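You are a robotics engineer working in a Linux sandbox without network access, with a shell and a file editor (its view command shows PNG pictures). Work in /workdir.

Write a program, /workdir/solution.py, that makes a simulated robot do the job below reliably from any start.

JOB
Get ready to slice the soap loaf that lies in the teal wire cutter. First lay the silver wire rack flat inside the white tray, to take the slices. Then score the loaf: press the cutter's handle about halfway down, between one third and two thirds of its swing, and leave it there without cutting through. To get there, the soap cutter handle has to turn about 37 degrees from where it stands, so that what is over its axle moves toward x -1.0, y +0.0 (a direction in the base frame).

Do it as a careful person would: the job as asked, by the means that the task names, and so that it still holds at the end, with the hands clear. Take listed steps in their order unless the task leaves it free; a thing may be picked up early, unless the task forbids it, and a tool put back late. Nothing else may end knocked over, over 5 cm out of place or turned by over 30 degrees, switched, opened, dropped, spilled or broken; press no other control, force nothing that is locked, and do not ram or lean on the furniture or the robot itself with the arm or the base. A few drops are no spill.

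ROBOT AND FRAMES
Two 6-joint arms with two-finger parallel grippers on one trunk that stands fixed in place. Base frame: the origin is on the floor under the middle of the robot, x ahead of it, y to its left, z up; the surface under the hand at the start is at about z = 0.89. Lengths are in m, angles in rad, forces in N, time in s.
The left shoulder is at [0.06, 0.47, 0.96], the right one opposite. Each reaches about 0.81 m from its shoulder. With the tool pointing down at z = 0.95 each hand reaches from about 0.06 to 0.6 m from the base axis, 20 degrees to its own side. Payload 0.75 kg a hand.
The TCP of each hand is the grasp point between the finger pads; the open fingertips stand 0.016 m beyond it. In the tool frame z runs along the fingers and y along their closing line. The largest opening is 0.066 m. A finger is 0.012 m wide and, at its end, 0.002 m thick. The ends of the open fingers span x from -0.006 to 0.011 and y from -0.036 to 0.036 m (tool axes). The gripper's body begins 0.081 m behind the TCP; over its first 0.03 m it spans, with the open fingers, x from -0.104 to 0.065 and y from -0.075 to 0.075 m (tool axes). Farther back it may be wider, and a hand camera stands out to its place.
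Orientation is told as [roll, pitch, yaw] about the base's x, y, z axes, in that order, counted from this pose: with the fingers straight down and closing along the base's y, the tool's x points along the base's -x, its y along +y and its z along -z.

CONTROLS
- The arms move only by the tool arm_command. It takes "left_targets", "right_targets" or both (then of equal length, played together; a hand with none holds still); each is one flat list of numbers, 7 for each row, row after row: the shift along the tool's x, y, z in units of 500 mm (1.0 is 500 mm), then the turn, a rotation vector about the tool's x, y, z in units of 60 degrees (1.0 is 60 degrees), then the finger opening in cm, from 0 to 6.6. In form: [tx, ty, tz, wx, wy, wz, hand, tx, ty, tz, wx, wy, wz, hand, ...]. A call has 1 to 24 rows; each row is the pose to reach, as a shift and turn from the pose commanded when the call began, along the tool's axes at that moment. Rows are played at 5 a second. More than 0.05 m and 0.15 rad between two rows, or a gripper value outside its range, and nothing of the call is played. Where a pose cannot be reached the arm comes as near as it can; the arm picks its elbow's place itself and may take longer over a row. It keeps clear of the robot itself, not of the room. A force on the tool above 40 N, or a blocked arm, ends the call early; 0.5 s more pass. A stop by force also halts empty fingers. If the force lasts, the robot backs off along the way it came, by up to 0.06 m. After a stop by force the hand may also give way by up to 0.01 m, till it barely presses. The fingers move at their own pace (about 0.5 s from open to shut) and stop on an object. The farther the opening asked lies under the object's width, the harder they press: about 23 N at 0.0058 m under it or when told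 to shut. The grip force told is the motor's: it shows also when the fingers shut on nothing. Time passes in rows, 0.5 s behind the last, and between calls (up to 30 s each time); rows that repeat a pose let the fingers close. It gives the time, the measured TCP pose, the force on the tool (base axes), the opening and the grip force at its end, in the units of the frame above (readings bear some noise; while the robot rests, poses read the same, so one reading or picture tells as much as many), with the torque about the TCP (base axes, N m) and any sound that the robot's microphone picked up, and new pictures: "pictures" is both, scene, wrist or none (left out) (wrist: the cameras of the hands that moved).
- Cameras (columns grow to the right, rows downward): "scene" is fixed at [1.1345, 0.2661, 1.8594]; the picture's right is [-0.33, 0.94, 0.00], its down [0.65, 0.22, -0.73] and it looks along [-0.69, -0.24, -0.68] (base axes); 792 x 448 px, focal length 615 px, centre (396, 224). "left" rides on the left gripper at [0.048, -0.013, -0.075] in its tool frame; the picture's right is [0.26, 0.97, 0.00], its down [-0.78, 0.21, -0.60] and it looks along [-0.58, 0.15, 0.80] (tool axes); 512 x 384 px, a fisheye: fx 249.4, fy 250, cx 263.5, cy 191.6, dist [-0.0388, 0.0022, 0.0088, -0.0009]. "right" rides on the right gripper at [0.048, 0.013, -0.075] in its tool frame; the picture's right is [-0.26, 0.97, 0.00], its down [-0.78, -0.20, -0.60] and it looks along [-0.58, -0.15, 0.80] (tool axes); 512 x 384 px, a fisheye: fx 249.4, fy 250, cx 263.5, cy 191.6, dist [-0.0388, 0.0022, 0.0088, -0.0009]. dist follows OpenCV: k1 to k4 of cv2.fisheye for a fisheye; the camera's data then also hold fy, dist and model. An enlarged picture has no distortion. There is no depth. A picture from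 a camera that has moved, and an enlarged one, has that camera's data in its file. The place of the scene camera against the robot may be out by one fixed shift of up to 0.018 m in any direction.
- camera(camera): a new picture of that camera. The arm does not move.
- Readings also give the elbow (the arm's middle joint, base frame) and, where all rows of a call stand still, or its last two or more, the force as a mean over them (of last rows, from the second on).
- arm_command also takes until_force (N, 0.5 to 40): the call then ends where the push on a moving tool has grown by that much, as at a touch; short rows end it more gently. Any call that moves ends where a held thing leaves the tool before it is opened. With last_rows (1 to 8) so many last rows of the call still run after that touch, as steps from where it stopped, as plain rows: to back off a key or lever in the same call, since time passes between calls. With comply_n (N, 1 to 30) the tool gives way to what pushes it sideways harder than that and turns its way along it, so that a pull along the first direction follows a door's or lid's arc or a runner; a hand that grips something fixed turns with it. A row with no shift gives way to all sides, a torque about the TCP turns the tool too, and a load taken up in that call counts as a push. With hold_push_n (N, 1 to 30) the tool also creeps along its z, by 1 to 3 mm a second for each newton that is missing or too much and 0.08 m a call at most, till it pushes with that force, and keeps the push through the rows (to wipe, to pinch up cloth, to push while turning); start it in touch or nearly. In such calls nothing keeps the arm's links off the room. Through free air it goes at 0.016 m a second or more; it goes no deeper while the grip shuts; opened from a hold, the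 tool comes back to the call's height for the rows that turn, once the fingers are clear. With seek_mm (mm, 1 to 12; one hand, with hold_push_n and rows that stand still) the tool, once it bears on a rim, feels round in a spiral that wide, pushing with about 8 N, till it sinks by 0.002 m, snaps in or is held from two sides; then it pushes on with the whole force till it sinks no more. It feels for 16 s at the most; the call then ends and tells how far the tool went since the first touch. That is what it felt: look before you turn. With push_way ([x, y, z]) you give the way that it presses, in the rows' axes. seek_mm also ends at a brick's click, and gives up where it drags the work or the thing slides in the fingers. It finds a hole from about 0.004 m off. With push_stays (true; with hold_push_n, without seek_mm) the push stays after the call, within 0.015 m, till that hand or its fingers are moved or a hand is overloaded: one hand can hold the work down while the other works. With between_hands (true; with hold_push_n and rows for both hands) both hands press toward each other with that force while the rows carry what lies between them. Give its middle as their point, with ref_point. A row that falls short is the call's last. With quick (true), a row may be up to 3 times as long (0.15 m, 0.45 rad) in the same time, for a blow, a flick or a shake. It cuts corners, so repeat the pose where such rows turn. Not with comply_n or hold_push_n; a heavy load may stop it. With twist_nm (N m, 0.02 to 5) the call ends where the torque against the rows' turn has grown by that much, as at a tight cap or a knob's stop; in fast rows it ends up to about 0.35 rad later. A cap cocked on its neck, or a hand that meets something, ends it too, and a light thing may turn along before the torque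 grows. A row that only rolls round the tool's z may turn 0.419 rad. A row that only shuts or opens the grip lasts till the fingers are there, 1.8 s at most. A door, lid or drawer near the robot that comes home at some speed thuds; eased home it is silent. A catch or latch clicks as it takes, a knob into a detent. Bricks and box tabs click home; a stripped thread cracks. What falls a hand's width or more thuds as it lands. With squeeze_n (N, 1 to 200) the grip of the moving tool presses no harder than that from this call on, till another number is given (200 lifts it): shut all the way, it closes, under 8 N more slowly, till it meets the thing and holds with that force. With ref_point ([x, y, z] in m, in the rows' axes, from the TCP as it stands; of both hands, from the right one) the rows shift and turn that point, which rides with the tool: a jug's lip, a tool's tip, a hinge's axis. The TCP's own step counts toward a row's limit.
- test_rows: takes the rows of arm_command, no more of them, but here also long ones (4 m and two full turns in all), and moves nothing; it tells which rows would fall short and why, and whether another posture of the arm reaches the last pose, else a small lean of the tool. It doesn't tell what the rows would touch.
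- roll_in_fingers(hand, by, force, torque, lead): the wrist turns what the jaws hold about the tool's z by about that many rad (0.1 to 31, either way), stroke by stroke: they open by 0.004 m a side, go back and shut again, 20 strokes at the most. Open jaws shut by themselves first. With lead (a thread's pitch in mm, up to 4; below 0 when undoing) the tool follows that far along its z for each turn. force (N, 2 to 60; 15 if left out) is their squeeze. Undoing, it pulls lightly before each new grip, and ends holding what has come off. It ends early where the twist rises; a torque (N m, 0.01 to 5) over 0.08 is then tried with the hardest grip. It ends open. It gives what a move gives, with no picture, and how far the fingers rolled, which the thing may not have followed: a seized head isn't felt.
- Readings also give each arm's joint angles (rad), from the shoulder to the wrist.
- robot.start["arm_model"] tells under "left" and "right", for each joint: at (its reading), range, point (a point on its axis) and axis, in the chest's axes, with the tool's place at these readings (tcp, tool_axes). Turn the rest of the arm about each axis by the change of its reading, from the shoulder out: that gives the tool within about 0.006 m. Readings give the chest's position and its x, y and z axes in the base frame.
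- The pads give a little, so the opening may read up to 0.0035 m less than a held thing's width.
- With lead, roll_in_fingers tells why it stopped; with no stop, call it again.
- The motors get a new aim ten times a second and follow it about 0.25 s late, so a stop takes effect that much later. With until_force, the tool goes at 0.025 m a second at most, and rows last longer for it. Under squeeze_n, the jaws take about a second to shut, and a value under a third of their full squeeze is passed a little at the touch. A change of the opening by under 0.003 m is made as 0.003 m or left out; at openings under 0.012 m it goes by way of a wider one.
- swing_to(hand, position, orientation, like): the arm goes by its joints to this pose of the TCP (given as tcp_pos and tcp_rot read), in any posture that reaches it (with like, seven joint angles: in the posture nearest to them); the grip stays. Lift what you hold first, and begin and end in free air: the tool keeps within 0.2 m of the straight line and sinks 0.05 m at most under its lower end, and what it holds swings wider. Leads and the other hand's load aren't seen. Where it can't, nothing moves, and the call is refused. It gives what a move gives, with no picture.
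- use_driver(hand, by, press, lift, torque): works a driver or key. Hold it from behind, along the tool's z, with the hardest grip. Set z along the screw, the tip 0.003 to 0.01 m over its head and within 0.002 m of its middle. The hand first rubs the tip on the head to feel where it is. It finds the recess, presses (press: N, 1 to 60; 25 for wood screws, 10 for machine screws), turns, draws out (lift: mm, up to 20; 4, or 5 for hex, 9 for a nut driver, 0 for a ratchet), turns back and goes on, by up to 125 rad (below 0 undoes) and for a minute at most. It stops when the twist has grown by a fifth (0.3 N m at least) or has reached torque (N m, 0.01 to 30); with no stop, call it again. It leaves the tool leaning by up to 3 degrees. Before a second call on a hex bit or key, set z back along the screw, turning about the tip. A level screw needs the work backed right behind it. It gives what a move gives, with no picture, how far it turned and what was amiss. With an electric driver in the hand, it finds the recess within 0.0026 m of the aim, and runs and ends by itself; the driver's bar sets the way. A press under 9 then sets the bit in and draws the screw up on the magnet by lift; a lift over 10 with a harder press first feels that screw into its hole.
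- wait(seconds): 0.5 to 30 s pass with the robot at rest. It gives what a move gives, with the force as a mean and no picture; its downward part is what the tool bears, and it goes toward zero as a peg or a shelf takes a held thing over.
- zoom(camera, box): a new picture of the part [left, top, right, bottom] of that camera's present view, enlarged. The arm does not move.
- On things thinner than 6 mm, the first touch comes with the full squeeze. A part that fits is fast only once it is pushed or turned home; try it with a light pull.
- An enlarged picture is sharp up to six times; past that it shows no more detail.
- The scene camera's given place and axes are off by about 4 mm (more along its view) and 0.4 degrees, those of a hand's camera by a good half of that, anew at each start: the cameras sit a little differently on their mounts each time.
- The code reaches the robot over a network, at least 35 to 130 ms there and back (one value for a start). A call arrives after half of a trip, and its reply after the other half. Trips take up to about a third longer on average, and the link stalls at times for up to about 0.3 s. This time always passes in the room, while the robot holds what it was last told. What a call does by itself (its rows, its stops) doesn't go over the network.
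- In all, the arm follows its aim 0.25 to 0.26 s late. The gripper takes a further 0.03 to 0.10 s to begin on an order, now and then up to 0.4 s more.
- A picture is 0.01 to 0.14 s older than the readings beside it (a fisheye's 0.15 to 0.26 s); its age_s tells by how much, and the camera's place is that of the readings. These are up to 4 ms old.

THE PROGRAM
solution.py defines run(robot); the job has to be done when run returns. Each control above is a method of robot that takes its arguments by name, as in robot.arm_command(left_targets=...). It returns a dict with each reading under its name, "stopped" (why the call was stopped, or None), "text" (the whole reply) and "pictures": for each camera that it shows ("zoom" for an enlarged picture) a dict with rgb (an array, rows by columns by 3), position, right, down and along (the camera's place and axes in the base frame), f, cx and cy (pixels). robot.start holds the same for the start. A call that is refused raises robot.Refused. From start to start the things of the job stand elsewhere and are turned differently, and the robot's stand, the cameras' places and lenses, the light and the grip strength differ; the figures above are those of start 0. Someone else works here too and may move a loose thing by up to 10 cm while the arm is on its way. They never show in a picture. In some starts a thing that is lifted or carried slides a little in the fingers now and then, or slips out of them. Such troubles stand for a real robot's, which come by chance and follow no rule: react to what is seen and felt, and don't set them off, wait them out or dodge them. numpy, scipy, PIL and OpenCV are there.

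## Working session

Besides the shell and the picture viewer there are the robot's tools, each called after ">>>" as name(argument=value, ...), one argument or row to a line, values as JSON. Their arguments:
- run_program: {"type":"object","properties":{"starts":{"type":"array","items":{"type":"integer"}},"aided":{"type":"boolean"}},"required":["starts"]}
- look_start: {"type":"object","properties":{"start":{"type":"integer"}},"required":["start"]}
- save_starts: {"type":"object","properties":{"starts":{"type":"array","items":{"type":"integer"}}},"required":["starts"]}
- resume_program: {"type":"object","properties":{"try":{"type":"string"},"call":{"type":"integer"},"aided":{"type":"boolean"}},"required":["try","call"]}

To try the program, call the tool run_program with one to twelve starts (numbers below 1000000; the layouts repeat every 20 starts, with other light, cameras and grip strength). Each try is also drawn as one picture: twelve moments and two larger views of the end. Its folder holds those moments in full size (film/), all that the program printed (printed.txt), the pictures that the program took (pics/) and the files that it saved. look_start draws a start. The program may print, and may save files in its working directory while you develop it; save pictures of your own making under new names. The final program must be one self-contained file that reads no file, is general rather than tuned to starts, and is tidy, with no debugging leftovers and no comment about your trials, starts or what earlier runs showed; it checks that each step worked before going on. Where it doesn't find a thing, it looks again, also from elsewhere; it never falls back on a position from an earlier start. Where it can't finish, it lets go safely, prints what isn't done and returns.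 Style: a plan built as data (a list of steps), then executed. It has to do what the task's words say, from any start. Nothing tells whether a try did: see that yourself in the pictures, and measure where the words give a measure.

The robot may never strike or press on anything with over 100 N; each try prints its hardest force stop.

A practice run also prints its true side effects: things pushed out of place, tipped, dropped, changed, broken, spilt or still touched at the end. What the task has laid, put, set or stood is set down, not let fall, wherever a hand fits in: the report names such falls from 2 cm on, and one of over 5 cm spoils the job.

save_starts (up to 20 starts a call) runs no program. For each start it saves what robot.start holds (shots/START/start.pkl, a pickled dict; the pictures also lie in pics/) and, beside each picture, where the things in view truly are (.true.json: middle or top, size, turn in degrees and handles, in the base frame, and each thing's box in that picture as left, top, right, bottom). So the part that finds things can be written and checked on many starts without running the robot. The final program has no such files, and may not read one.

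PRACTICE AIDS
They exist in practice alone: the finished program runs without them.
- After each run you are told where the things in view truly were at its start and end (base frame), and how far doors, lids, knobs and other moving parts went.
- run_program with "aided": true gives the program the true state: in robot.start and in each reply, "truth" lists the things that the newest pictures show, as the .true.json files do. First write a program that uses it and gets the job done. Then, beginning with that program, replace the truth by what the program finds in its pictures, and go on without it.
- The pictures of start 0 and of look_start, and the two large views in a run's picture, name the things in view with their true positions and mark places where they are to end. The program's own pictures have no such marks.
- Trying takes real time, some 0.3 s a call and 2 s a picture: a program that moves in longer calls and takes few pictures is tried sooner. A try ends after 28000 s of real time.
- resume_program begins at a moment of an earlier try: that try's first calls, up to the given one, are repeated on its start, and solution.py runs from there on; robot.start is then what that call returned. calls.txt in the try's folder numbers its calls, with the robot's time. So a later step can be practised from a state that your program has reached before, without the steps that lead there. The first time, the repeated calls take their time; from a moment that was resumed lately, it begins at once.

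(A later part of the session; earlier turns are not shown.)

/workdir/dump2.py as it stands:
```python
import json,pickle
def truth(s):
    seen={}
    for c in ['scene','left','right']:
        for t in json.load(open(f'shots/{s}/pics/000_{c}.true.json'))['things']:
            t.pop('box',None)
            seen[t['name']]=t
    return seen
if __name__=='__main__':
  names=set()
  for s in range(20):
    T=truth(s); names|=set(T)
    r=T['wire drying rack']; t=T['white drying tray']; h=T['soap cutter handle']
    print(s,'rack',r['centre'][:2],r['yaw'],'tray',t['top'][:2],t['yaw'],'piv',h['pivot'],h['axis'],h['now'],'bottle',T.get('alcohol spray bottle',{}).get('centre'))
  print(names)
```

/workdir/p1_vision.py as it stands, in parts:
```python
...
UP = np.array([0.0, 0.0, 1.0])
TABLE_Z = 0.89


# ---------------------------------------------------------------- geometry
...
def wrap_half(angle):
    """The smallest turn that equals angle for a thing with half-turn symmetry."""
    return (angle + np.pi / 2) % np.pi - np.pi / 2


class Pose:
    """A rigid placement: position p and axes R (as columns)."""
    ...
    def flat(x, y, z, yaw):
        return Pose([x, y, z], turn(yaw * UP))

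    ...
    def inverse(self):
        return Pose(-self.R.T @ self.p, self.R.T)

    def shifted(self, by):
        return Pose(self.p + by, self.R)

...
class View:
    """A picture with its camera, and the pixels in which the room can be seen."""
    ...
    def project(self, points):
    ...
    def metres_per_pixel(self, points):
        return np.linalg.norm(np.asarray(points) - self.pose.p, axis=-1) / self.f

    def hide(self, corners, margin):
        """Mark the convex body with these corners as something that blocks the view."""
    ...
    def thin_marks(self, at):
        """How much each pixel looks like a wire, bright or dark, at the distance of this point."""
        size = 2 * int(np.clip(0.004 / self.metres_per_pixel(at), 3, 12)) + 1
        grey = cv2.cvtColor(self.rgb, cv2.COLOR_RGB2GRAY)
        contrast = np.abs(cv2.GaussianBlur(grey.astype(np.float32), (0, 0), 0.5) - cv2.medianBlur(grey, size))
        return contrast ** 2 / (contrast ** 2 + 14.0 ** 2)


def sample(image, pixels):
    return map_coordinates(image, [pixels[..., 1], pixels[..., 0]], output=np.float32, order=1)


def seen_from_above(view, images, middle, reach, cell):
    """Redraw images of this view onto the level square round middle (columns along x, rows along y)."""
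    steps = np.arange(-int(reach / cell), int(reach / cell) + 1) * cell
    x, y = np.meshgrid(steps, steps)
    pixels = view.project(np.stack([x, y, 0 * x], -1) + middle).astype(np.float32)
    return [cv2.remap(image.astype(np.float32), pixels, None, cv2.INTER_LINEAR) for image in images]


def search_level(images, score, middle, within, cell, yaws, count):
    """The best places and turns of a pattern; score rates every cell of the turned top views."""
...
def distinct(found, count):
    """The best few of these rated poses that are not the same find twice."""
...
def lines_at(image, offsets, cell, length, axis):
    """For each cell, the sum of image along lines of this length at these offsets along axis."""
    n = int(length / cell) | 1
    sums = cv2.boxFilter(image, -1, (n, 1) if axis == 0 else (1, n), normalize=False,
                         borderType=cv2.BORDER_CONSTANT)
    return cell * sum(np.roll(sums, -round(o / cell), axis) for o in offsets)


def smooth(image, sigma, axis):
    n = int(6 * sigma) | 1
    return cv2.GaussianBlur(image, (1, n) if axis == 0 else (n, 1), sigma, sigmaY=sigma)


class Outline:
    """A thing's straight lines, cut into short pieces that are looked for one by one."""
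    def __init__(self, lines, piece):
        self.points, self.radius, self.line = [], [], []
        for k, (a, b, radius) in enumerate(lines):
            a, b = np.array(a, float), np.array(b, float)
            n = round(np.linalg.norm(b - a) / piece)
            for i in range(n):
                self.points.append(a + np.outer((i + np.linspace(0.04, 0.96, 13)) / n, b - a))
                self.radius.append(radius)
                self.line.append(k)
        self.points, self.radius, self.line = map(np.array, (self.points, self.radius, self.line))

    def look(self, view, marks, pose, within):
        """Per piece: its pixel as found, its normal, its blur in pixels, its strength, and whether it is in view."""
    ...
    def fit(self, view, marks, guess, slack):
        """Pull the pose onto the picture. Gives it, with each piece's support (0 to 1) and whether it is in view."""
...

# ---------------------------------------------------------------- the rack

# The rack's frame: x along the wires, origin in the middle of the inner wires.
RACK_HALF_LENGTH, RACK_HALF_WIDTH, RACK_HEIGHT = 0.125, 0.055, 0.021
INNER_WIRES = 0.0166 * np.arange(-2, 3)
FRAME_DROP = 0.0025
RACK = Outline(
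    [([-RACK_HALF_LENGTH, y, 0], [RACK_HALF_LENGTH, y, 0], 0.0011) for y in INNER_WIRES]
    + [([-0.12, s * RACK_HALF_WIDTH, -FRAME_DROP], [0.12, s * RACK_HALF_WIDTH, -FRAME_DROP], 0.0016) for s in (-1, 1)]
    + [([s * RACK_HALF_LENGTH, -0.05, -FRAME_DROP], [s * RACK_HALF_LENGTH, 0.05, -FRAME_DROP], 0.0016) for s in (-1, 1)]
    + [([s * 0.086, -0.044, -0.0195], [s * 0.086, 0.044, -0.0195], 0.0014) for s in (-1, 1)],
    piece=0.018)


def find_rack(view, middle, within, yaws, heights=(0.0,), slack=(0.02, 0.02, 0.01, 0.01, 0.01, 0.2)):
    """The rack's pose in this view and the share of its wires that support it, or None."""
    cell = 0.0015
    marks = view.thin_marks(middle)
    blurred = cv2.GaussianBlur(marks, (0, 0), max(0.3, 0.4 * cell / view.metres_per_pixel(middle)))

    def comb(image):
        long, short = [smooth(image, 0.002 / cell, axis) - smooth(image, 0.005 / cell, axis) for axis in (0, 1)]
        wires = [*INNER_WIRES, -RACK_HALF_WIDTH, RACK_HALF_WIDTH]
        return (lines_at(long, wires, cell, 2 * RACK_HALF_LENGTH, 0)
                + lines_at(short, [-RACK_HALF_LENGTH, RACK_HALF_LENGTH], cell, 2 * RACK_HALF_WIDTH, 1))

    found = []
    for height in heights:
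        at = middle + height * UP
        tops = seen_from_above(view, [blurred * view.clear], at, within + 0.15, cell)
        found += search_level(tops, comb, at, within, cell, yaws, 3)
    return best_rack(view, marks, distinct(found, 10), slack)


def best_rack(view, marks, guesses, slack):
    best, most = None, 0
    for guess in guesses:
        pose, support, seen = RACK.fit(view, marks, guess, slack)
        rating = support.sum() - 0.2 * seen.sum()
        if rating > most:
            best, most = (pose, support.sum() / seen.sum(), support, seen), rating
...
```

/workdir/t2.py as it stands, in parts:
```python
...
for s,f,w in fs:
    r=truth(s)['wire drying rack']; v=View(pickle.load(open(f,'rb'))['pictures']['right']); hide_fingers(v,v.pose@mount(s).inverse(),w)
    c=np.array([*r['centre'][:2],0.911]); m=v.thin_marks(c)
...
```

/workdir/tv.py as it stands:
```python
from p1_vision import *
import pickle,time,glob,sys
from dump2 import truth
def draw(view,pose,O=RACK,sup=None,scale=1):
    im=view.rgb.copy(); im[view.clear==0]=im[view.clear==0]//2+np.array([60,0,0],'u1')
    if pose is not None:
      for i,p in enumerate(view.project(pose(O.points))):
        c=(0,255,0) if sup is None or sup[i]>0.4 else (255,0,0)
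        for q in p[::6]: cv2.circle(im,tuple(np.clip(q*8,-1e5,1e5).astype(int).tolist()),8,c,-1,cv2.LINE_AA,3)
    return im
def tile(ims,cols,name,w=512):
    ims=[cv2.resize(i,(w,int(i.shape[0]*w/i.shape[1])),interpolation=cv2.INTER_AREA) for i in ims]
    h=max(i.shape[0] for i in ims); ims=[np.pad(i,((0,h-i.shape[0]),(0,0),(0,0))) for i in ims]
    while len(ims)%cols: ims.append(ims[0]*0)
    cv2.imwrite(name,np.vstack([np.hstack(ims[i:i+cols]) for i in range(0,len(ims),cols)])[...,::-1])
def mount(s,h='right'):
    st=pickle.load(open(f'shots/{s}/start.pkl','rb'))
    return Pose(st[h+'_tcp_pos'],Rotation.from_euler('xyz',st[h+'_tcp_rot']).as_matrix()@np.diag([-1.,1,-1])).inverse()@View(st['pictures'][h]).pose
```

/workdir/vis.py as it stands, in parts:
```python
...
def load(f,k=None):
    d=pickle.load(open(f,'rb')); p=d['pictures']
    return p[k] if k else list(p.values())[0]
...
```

View /workdir/a.png

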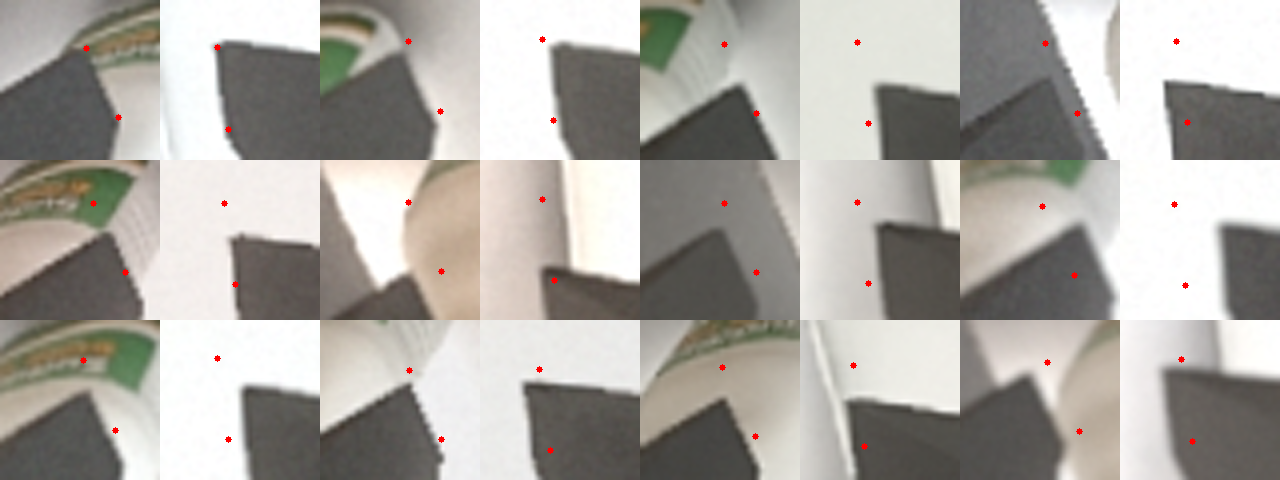

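View /workdir/b.png

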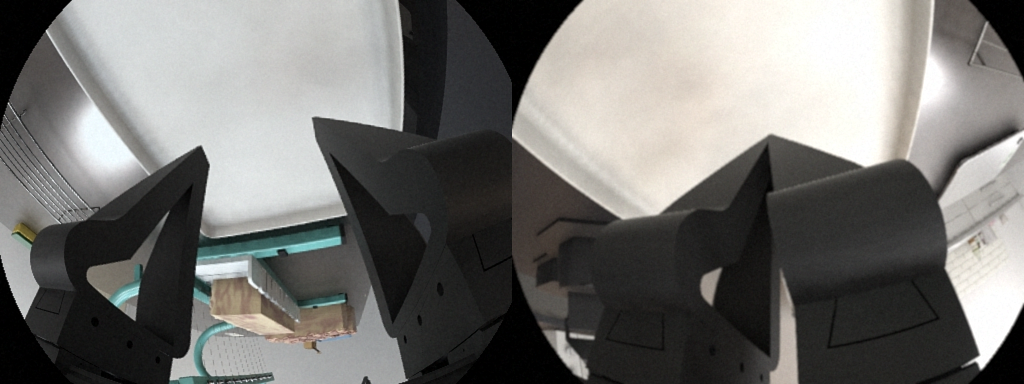

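```bash
cd /workdir; cat > t4.py <<'E'
from tv import *
def model(q):
    A,B,K,L,A2=[q[0],q[1],16],[q[2],q[3],16],[q[4],q[5],-20],[q[6],q[7],-35],[q[8],q[9],16]
    o=np.array([0,33,0]); ls=[]
    for s in(-1,1):
        for a,b in((A,B),(A2,K),(B,L)): ls.append(((a+o)*[1,s,1]*1e-3,(b+o)*[1,s,1]*1e-3,0.0005))
    return ls
def O_(q,n=(1,4,6)):
    ls=model(q); O=Outline(ls[:1],.008); P=[]
    for k,(a,b,r) in enumerate(ls):
        m=n[k%3]
        P+=[a+np.outer((i+np.linspace(.04,.96,13))/m,b-a) for i in range(m)]
    O.points=np.array(P); O.radius=np.full(len(P),.0005); return O
def edges(v):
    g=np.log(cv2.GaussianBlur(cv2.cvtColor(v.rgb,cv2.COLOR_RGB2GRAY).astype('f4'),(0,0),.8)+10)
    m=np.hypot(*np.gradient(g)); return m**2/(m**2+.12**2)
q=np.array([9,0,0,0,16,15,-19,6,9,1.])
V=[]
for s in range(20):
  for h in('right','left'):
    st=pickle.load(open(f'shots/{s}/start.pkl','rb')); v=View(st['pictures'][h]); V.append((v,edges(v),v.pose@mount(s,h).inverse()))
for it in range(5):
    O=O_(q); obs=[];Ps=[];S=[]
    for v,m,t in V:
        p,sup,seen=max((O.fit(v,m,t.shifted(t.R@d),(.003,.003,.003,.002,.002,.002)) for d in np.array([[0,0,0],[3,0,0],[-3,0,0]])*1e-3),key=lambda f:f[1].sum())
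        obs.append(O.look(v,m,p,.002)); Ps.append(t.R.T@(p.p-t.p)); S.append(sup.mean())
    def res(x):
        P=O_(x[:10]).points[:,6]; d=x[10:].reshape(-1,3)
        return np.concatenate([((v.project(t(P+di*1e-3))-o[0])*o[1]).sum(1)*np.sqrt(o[3]) for (v,m,t),o,di in zip(V,obs,d)]+[d.ravel()/10,d.mean(0)*3])
    x=least_squares(res,np.r_[q,np.ravel(Ps)*1e3],loss='cauchy',f_scale=1,max_nfev=20).x; q=x[:10]; print(q.round(2),np.mean(S).round(2),x[10:].reshape(-1,3).std(0))
print(np.round(S,2)); print(x[10:].reshape(-1,3)[::2].round(1).tolist())
tile([draw(v,t.shifted(t.R@d*1e-3),O_(q))[90:330,80:460] for (v,m,t),d in list(zip(V,x[10:].reshape(-1,3)))[:8]],4,'a.png',380)
E
python3 t4.py
```

```text
[ 15.48   0.47  -0.77   0.14  15.78  16.95 -19.35   5.1    8.42   1.7 ] 0.83 [2.31184254 1.44791168 2.45164517]
[ -8.21   0.53  -0.72   0.05  15.79  17.11 -19.2    5.01   8.47   1.73] 0.97 [2.30678821 1.44785941 2.43204289]
[ 13.66   1.27  -1.78   0.59  15.5   18.13 -20.25   5.56   8.2    2.66] 0.9 [2.334952   1.44093657 2.43287308]
[  0.17   0.3   -0.84   0.1   15.74  17.26 -19.3    5.07   8.45   1.76] 0.96 [2.30727185 1.44575594 2.4296146 ]
[-35.16  -5.72  -0.86   0.12  15.73  17.31 -19.34   5.09   8.43   1.85] 0.94 [2.3071571  1.44554436 2.42861338]
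[0.94 0.9  0.99 0.9  0.94 0.93 0.93 0.89 0.95 0.93 0.92 0.95 0.94 0.98
 0.92 0.94 0.99 0.9  0.94 0.95 0.95 0.98 0.92 0.98 0.99 0.94 0.97 0.99
 0.94 0.89 0.94 0.88 0.98 0.97 0.94 0.94 0.93 0.9  0.93 0.99]
[[3.3, -0.4, 1.2], [3.2, -0.2, -1.8], [-1.2, 0.6, -0.8], [-1.3, -1.9, 1.8], [-0.9, 0.0, 1.3], [-3.2, -1.7, -2.0], [2.0, 0.3, -3.0], [0.4, 3.9, -0.7], [1.2, 0.8, -3.1], [1.1, -1.5, 2.6], [-0.4, -1.5, 0.7], [2.6, -2.4, 0.6], [2.6, 1.0, -2.3], [2.9, 1.6, -2.6], [1.6, 0.4, 2.6], [1.8, 0.4, 0.2], [-0.3, 1.2, -4.3], [0.6, -1.6, 0.8], [-1.7, 0.7, 0.8], [0.7, -0.7, 1.0]]
```

View /workdir/a.png

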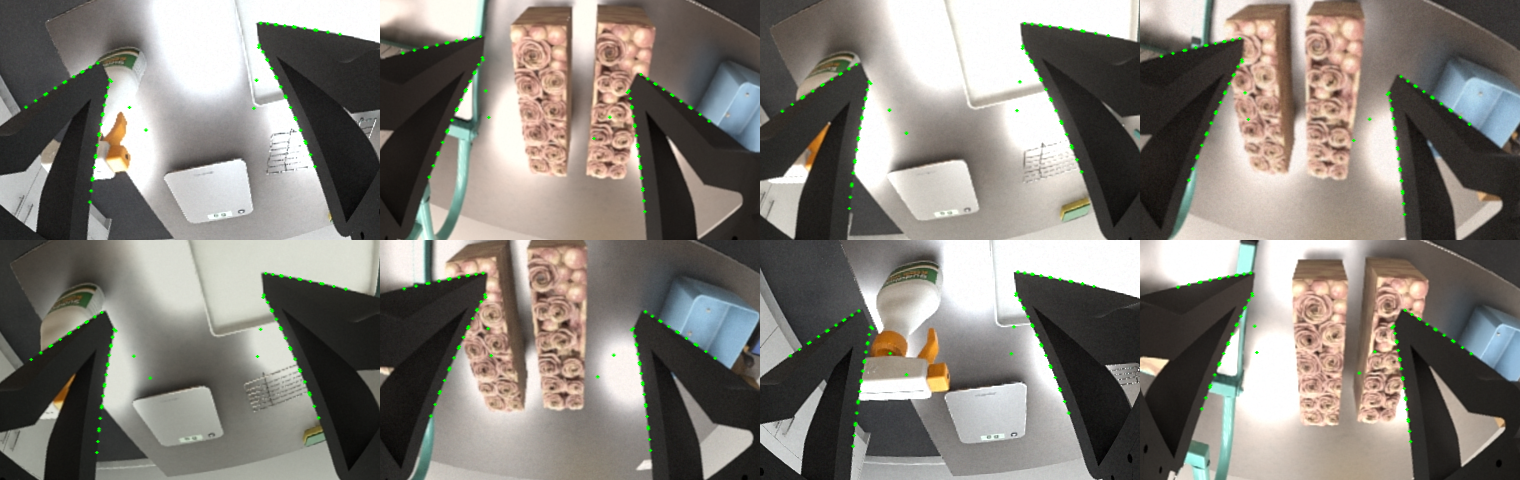

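```bash
cd /workdir; python3 - <<'E'
s=open('p1_vision.py').read()
i=s.index("# ---------------------------------------------------------------- the rack")
s=s[:i]
s=s.replace('''        return contrast ** 2 / (contrast ** 2 + 14.0 ** 2)
''','''        return contrast ** 2 / (contrast ** 2 + 14.0 ** 2)

    def brightness(self):
        """The logarithm of the weakest colour: high on white things only."""
        return np.log(cv2.GaussianBlur(self.rgb.min(2).astype(np.float32), (0, 0), 0.8) + 10)


def edge_marks(image, half):
    slope = np.hypot(*np.gradient(image))
    return slope ** 2 / (slope ** 2 + half ** 2)
''')
s=s.replace('''        self.points, self.radius, self.line = [], [], []
        for k, (a, b, radius) in enumerate(lines):''','''        self.points, self.radius, self.line = [], [], []
        for k, (a, b, radius) in enumerate(lines):''')
s+='''# ---------------------------------------------------------------- the rack

# The rack's frame: x along the wires, origin in the middle of the wires' plane.
RACK_HALF_LENGTH, RACK_HALF_WIDTH, RACK_HEIGHT = 0.125, 0.055, 0.0205
INNER_WIRES = 0.01657 * np.arange(-2, 3)
SKIDS = (-0.0954, 0.081)
RACK = Outline(
    [([-RACK_HALF_LENGTH, y, 0], [RACK_HALF_LENGTH, y, 0], 0.0011) for y in INNER_WIRES]
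    + [([-0.12, y, 0], [0.12, y, 0], 0.0016) for y in (-RACK_HALF_WIDTH, RACK_HALF_WIDTH)]
    + [([x, -0.05, 0], [x, 0.05, 0], 0.0016) for x in (-RACK_HALF_LENGTH, RACK_HALF_LENGTH)]
    + [([x, -0.044, -0.0195], [x, 0.044, -0.0195], 0.0014) for x in SKIDS],
    piece=0.018)
CROSSWISE = RACK.line >= 7
HALF_TURN = Pose.flat(0, 0, 0, np.pi)
LEVEL = (0.02, 0.02, 0.0002, 0.001, 0.001, 0.2)
FREE = (0.02, 0.02, 0.02, 0.1, 0.1, 0.2)


def search_rack(view, middle, within, yaws, heights, slack):
    """The rack's pose, looked for round middle at these turns and heights, or None."""
    cell = 0.0015
    marks = view.thin_marks(middle)
    blurred = cv2.GaussianBlur(marks, (0, 0), max(0.3, 0.4 * cell / view.metres_per_pixel(middle)))

    def comb(image):
        long, short = [smooth(image, 0.002 / cell, axis) - smooth(image, 0.005 / cell, axis) for axis in (0, 1)]
        wires = [*INNER_WIRES, -RACK_HALF_WIDTH, RACK_HALF_WIDTH]
        return (lines_at(long, wires, cell, 2 * RACK_HALF_LENGTH, 0)
                + lines_at(short, [-RACK_HALF_LENGTH, RACK_HALF_LENGTH], cell, 2 * RACK_HALF_WIDTH, 1))

    found = []
    for height in heights:
        at = middle + height * UP
        tops = seen_from_above(view, [blurred * view.clear], at, within + 0.15, cell)
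        found += search_level(tops, comb, at, within, cell, yaws, 3)
    return fit_rack(view, distinct(found, 10), slack)


def fit_rack(view, guesses, slack):
    """The rack's pose near one of these guesses, or None if too little of it shows there."""
    marks = view.thin_marks(guesses[0].p)

    def best_of(poses):
        fits = [RACK.fit(view, marks, pose, slack) for pose in poses]
        return max(fits, key=lambda f: (f[1] - 0.25 * f[2]) @ (1 + CROSSWISE))

    pose = best_of(guesses)[0]
    pose, support, seen = best_of([pose.shifted(along * pose.R[:, 0]) @ end
                                   for along in 0.007 * np.arange(-3, 4) for end in (HALF_TURN, HALF_TURN @ HALF_TURN)])
    DEBUG["rack"] = (round(support.sum(), 1), int(seen.sum()), round(support[CROSSWISE].sum(), 1))
    return pose if support.sum() > max(20, 0.55 * seen.sum()) else None


# ---------------------------------------------------------------- the tray

# The tray's frame: x along its length, origin in the middle of its rim's plane.
TRAY_HALF = np.array([0.165, 0.115])
TRAY_HEIGHT, TRAY_FLOOR, TRAY_TAPER = 0.021, 0.004, 0.008


def tray_outline(camera):
    """The tray's contour from this point of its frame: on each side the rim, or the foot where that shows."""
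    lines = []
    for axis in (0, 1):
        out, along = np.eye(3)[axis], np.eye(3)[1 - axis] * (TRAY_HALF[1 - axis] - 0.02)
        for side in (-1, 1):
            edge = side * out * TRAY_HALF[axis]
            if (camera - edge) @ (side * out * TRAY_HEIGHT - UP * TRAY_TAPER) > 0:
                edge = edge - side * out * TRAY_TAPER - UP * TRAY_HEIGHT
            lines.append((edge - along, edge + along, 0.0015))
    return Outline(lines, piece=0.02)


def search_tray(view, middle, within, yaws, slack=LEVEL):
    """The tray's pose, looked for round middle at these turns, or None."""
    cell = 0.003
    bright = view.brightness()

    def frame(image, clear):
        total = 0
        for axis in (0, 1):
            step = np.gradient(smooth(image, 1.0, axis), axis=axis) * (clear > 0.99)
            half, length = TRAY_HALF[1 - axis], 2 * TRAY_HALF[axis]
            for side in (-1, 1):
                inward = np.clip(-side * step / 0.08, 0, 1)
                total = total + np.sqrt(lines_at(inward, [side * half], cell, length, axis) + 0.02)
        return total

    clear = cv2.erode(view.clear, np.ones((7, 7), np.uint8))
    tops = seen_from_above(view, [bright, clear], middle, within + 0.21, cell)
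    marks = edge_marks(bright, 0.08)
    fits = [tray_outline(guess.inverse()(view.pose.p)).fit(view, marks, guess, slack)
            for guess in distinct(search_level(tops, frame, middle, within, cell, yaws, 2), 5)]
    pose, support, seen = max(fits, key=lambda f: f[1].sum())
    sides = np.bincount(tray_outline(UP).line, support)
    inside = view.project(pose([[x, y, 0] for x in np.linspace(-0.13, 0.13, 9) for y in np.linspace(-0.08, 0.08, 7)]))
    white = np.median(sample(bright, inside)) > np.log(130)
    DEBUG["tray"] = (sides.round(1).tolist(), int(seen.sum()), round(np.exp(np.median(sample(bright, inside)))))
    return pose if white and support.sum() > 18 and (sides > 2).sum() >= 3 else None


# ---------------------------------------------------------------- the hands

MAX_OPEN = 0.066
# One finger in the tool's frame, from the plane of its tip; two convex parts.
FINGER_PARTS = 0.001 * np.array([
    [[-1, 0, 16], [9, 0, 16], [-1, 2, 16], [9, 2, 16], [20, 5, -40], [20, 25, -36], [-27, 7, -55], [-27, 26, -55]],
    [[17, 7, -37], [19, 30, -33], [27, 7, -50], [27, 40, -42], [27, 7, -72], [27, 45, -72], [-27, 7, -55], [-27, 45, -72]],
])
FINGER_EDGES = 0.001 * np.array([[[8.45, 1.8, 16], [15.75, 17.2, -20]], [[-0.8, 0.1, 16], [-19.3, 5.1, -35]]])


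def finger(points, side, opening):
    return (points + [0, opening / 2, 0]) * [1, side, 1]


def true_tool(view, tool, opening):
    """Where the fingers really are for the hand's camera, which sits a little off its told place."""
    edges = Outline([(*finger(edge, side, opening), 0.0005) for side in (-1, 1) for edge in FINGER_EDGES], piece=0.009)
    marks = edge_marks(view.brightness(), 0.12)
    guesses = [tool.shifted(tool.R @ [x, y, 0]) for x in (-0.003, 0, 0.003) for y in (-0.002, 0.002)]
    pose, support, _ = max((edges.fit(view, marks, guess, [0.003] * 3 + [0.002] * 3) for guess in guesses),
                           key=lambda f: f[1].sum())
    DEBUG["tool"] = (round(support.mean(), 2), (1000 * tool.R.T @ (pose.p - tool.p)).round(1).tolist())
    return pose if support.mean() > 0.7 else tool


def hide_fingers(view, tool, opening):
    for side in (-1, 1):
        for part in FINGER_PARTS:
            view.hide(tool(finger(part, side, opening)), 3)
'''
s=s.replace("TABLE_Z = 0.89\n","TABLE_Z = 0.89\nDEBUG = {}\n")
open('p1_vision.py','w').write(s)
E
cat > t1.py <<'E'
from tv import *
ims=[]
for s in range(20):
    st=pickle.load(open(f'shots/{s}/start.pkl','rb')); v=View(st['pictures']['scene']); T=truth(s); r=T['wire drying rack']; tr=T['white drying tray']
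    t=time.time(); f=search_rack(v,np.array([0.6,-0.25,0.9105]),0.33,np.radians(np.arange(0,180,2)),[0],LEVEL)
    g=search_tray(v,np.array([0.45,-0.25,0.911]),0.35,np.radians(np.arange(0,180,2)))
    er=(f.p[:2]-r['centre'][:2])*1000; et=(g.p[:2]-tr['top'][:2])*1000
    w=View(st['pictures']['right']); true_tool(w,w.pose@mount(s).inverse(),st['right_grip_width'])
    print(s,er.round(),(et-er).round(),np.degrees(wrap_half(g.yaw-np.radians(tr['yaw']))).round(1),*[str(x).replace('np.float64','') for x in DEBUG.values()],round(time.time()-t,1))
E
python3 t1.py
```

```text
0 [12.  3.] [3. 1.] 0.4 ((107.5), 118, (17.6)) ([9.9, 5.9, 12.9, 14.8], 50, 264) ((0.99), [3.2, -0.4, 1.3]) 2.5
1 [ 8. -6.] [-2. -1.] 0.2 ((111.3), 118, (18.8)) ([9.7, 9.7, 14.3, 13.5], 50, 236) ((0.99), [3.2, -0.2, -1.5]) 2.5
2 [-11.   4.] [-0. -1.] 0.4 ((112.0), 118, (17.1)) ([9.9, 9.9, 14.8, 14.8], 50, 219) ((0.99), [-1.3, 0.6, -0.8]) 2.5
3 [  2. -12.] [-0. -3.] 0.7 ((114.0), 118, (21.3)) ([9.6, 8.8, 14.4, 13.9], 50, 227) ((0.96), [-1.3, -1.9, 1.8]) 2.6Traceback (most recent call last):
  File "/workdir/t1.py", line 7, in <module>
    er=(f.p[:2]-r['centre'][:2])*1000; et=(g.p[:2]-tr['top'][:2])*1000
                                           ^^^
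AttributeError: 'NoneType' object has no attribute 'p'
```

```bash
cd /workdir; sed -i 's/^    er=(f.p/    if g is None or f is None: print(s,"NONE",DEBUG); continue\n    er=(f.p/' t1.py; python3 t1.py | tail -16
```

```text
4 NONE {'rack': (np.float64(111.0), 118, np.float64(20.4)), 'tray': ([9.6, 5.9, 12.1, 2.0], 50, 118), 'tool': (np.float64(0.96), [-1.3, -1.9, 1.8])}
5 [ 4. -6.] [-1. -6.] 0.5 ((103.5), 118, (20.3)) ([9.3, 9.1, 12.5, 14.0], 50, 221) ((0.93), [-3.3, -1.6, -1.7]) 2.5
6 [17.  5.] [2. 1.] 0.6 ((106.6), 118, (18.6)) ([9.9, 9.8, 14.9, 15.0], 50, 261) ((0.96), [2.0, 0.4, -2.8]) 2.5
7 [  9. -12.] [-1. -2.] 0.2 ((108.4), 118, (20.0)) ([9.9, 3.7, 14.4, 13.8], 50, 244) ((0.96), [0.3, 3.9, -0.5]) 2.6
8 [ 5. -4.] [-1. -1.] 0.2 ((110.5), 118, (20.6)) ([9.6, 9.3, 14.9, 14.9], 50, 264) ((0.91), [1.2, 0.8, -2.7]) 2.4
9 [2. 9.] [-1.  1.] 0.3 ((116.6), 118, (21.3)) ([10.0, 8.2, 14.2, 14.4], 50, 255) ((0.95), [1.1, -1.5, 2.5]) 2.4
10 [  5. -10.] [-1.  0.] 0.0 ((115.3), 118, (20.6)) ([9.7, 9.1, 14.7, 14.6], 50, 255) ((0.99), [-0.5, -1.5, 1.0]) 2.4
11 [-5.  0.] [ 2. -3.] 0.9 ((95.8), 118, (16.9)) ([10.0, 7.8, 13.8, 14.6], 50, 260) ((0.92), [2.6, -2.3, 0.4]) 2.4
12 [2. 1.] [ 4. -1.] 0.3 ((111.9), 118, (19.9)) ([9.9, 6.8, 14.8, 14.9], 50, 241) ((0.99), [2.6, 0.9, -2.1]) 2.3
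13 [ -7. -10.] [-1. -1.] 0.9 ((110.1), 118, (18.6)) ([9.9, 7.9, 12.7, 13.3], 50, 261) ((0.97), [2.7, 1.5, -2.2]) 2.3
14 [14. 12.] [-1. -0.] 0.6 ((106.2), 118, (15.7)) ([10.0, 9.7, 14.1, 10.6], 50, 251) ((0.99), [1.7, 0.4, 2.4]) 2.3
15 [-15.   6.] [-5. -5.] -0.6 ((85.7), 118, (9.0)) ([9.4, 5.5, 11.6, 13.4], 50, 244) ((0.99), [1.7, 0.4, 0.4]) 2.3
16 [2. 4.] [-1. -2.] 1.0 ((115.2), 118, (20.3)) ([9.6, 9.5, 15.0, 14.8], 50, 218) ((0.98), [-0.3, 1.2, -4.2]) 2.3
17 [12.  9.] [ 4. -1.] 0.7 ((111.5), 118, (16.9)) ([9.7, 9.5, 14.8, 14.9], 50, 264) ((0.97), [0.5, -1.6, 1.1]) 2.2
18 [10. -1.] [ 2. -4.] 1.2 ((109.0), 118, (19.6)) ([9.9, 7.8, 14.9, 14.9], 50, 239) ((0.96), [-1.6, 0.7, 0.7]) 2.2
19 [-6. -2.] [-1. -4.] 0.2 ((100.8), 118, (15.2)) ([10.0, 7.2, 10.8, 13.3], 50, 250) ((0.98), [0.7, -0.7, 1.1]) 2.2
```

```bash
cd /workdir; cat > t5.py <<'E'
from tv import *
import p1_vision
st=pickle.load(open(f'shots/4/start.pkl','rb')); v=View(st['pictures']['scene'])
od=p1_vision.distinct
def d(found,n):
    r=od(found,n); print([(p.p.round(3),round(np.degrees(p.yaw))) for p in r], sorted([round(float(f[0]),2) for f in found])[-5:]); d.r=r; return r
p1_vision.distinct=d
search_tray(v,np.array([0.45,-0.25,0.911]),0.35,np.radians(np.arange(0,180,2)))
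im=draw(v,d.r[0],tray_outline(d.r[0].inverse()(v.pose.p)))
cv2.imwrite('a.png',cv2.resize(im[200:448,200:520,::-1],None,fx=2,fy=2))
E
python3 t5.py
```

```text
[(array([0.444, 0.035, 0.911]), 0), (array([0.404, 0.031, 0.911]), 2), (array([0.396, 0.086, 0.911]), 90), (array([0.447, 0.036, 0.911]), 6), (array([0.456, 0.083, 0.911]), 90)] [1.57, 1.61, 1.62, 1.63, 1.64]
```

View /workdir/a.png

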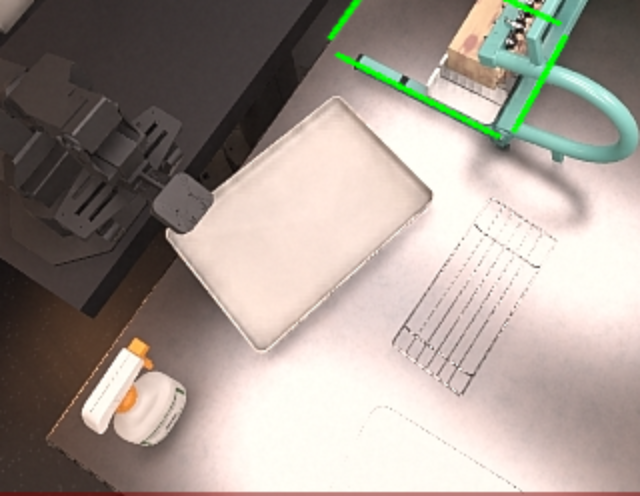

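```bash
cd /workdir; python3 - <<'E'
s=open('p1_vision.py').read()
i=s.index("def search_tray"); j=s.index("# ---------------------------------------------------------------- the hands")
s=s[:i]+'''def search_tray(view, middle, within, yaws, slack=LEVEL):
    """The tray's pose, looked for round middle at these turns, or None."""
    cell = 0.003
    bright = view.brightness()
    white = (bright > np.log(140)) * view.clear

    def rate(image, clear, whites):
        floor = np.round(2 * TRAY_HALF / cell).astype(int) - 8 | 1
        total = cv2.blur(whites, tuple(floor), borderType=cv2.BORDER_CONSTANT)
        for axis in (0, 1):
            step = np.abs(np.gradient(smooth(image, 1.5, 1 - axis), axis=axis)) * (clear > 0.99)
            edge = smooth(np.minimum(step / 0.05, 1), 1.0, axis)
            edge -= smooth(edge, 5.0, axis)
            half, length = TRAY_HALF[1 - axis], 2 * TRAY_HALF[axis]
            for side in (-1, 1):
                total += np.sqrt(np.maximum(lines_at(edge, [side * half], cell, length, axis), 0) + 0.01)
        return total

    clear = cv2.erode(view.clear, np.ones((7, 7), np.uint8))
    tops = seen_from_above(view, [bright, clear, white], middle, within + 0.21, cell)
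    marks = edge_marks(bright, 0.05)
    floor = [[x, y, 0] for x in np.linspace(-0.14, 0.14, 9) for y in np.linspace(-0.09, 0.09, 7)]
    best, most = None, 20
    for guess in distinct(search_level(tops, rate, middle, within, cell, yaws, 2), 6):
        outline = tray_outline(guess.inverse()(view.pose.p))
        pose, support, _ = outline.fit(view, marks, guess, slack)
        share = sample(white, view.project(pose(floor))).mean()
        if share > 0.5 and (np.bincount(outline.line, support) > 2).sum() >= 3 and support.sum() > most:
            best, most = pose, support.sum()
            DEBUG["tray"] = (np.bincount(outline.line, support).round(1).tolist(), round(share, 2))
    return best


'''+s[j:]
open('p1_vision.py','w').write(s)
E
cat > t1.py <<'E'
from tv import *
for s in range(20):
    st=pickle.load(open(f'shots/{s}/start.pkl','rb')); v=View(st['pictures']['scene']); T=truth(s); r=T['wire drying rack']; tr=T['white drying tray']
    f=search_rack(v,np.array([*r['centre'][:2],0.9105]),0.03,np.radians(r['yaw']+np.arange(-4,5,2)),[0],LEVEL)
    g=search_tray(v,np.array([0.45,-0.25,0.911]),0.35,np.radians(np.arange(0,180,2)))
    if g is None: print(s,None); continue
    er=(f.p[:2]-r['centre'][:2])*1000; et=(g.p[:2]-tr['top'][:2])*1000
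    print(s,(et-er).round(),np.degrees(wrap_half(g.yaw-np.radians(tr['yaw']))).round(1),round(sum(DEBUG['tray'][0])),DEBUG['tray'][1],end=' | ')
E
python3 t1.py
```

```text
0 [3. 0.] 0.3 43 0.99 | 1 [-3. -1.] 0.2 47 1.0 | 2 [-0. -1.] 0.4 49 1.0 | 3 [18. -4.] 0.7 47 1.0 | 4 [17. -5.] 0.7 41 1.0 | 5 [-1. -6.] 0.6 44 1.0 | 6 [2. 1.] 0.6 49 1.0 | 7 [-1. -2.] 0.2 41 1.0 | 8 [-1. -1.] 0.2 49 1.0 | 9 [-2.  2.] 0.3 47 1.0 | 10 [-1.  0.] 0.1 48 1.0 | 11 [ 2. -3.] 0.9 46 1.0 | 12 [ 4. -1.] 0.3 46 1.0 | 13 [-2. -1.] 0.9 44 1.0 | 14 [-2. -0.] 0.5 44 1.0 | 15 [-2. -5.] -0.7 42 0.95 | 16 [-1. -2.] 1.0 49 1.0 | 17 [ 4. -1.] 0.7 49 1.0 | 18 [ 2. -4.] 1.2 48 1.0 | 19 [-1. -4.] -0.0 42 0.95 | 
```

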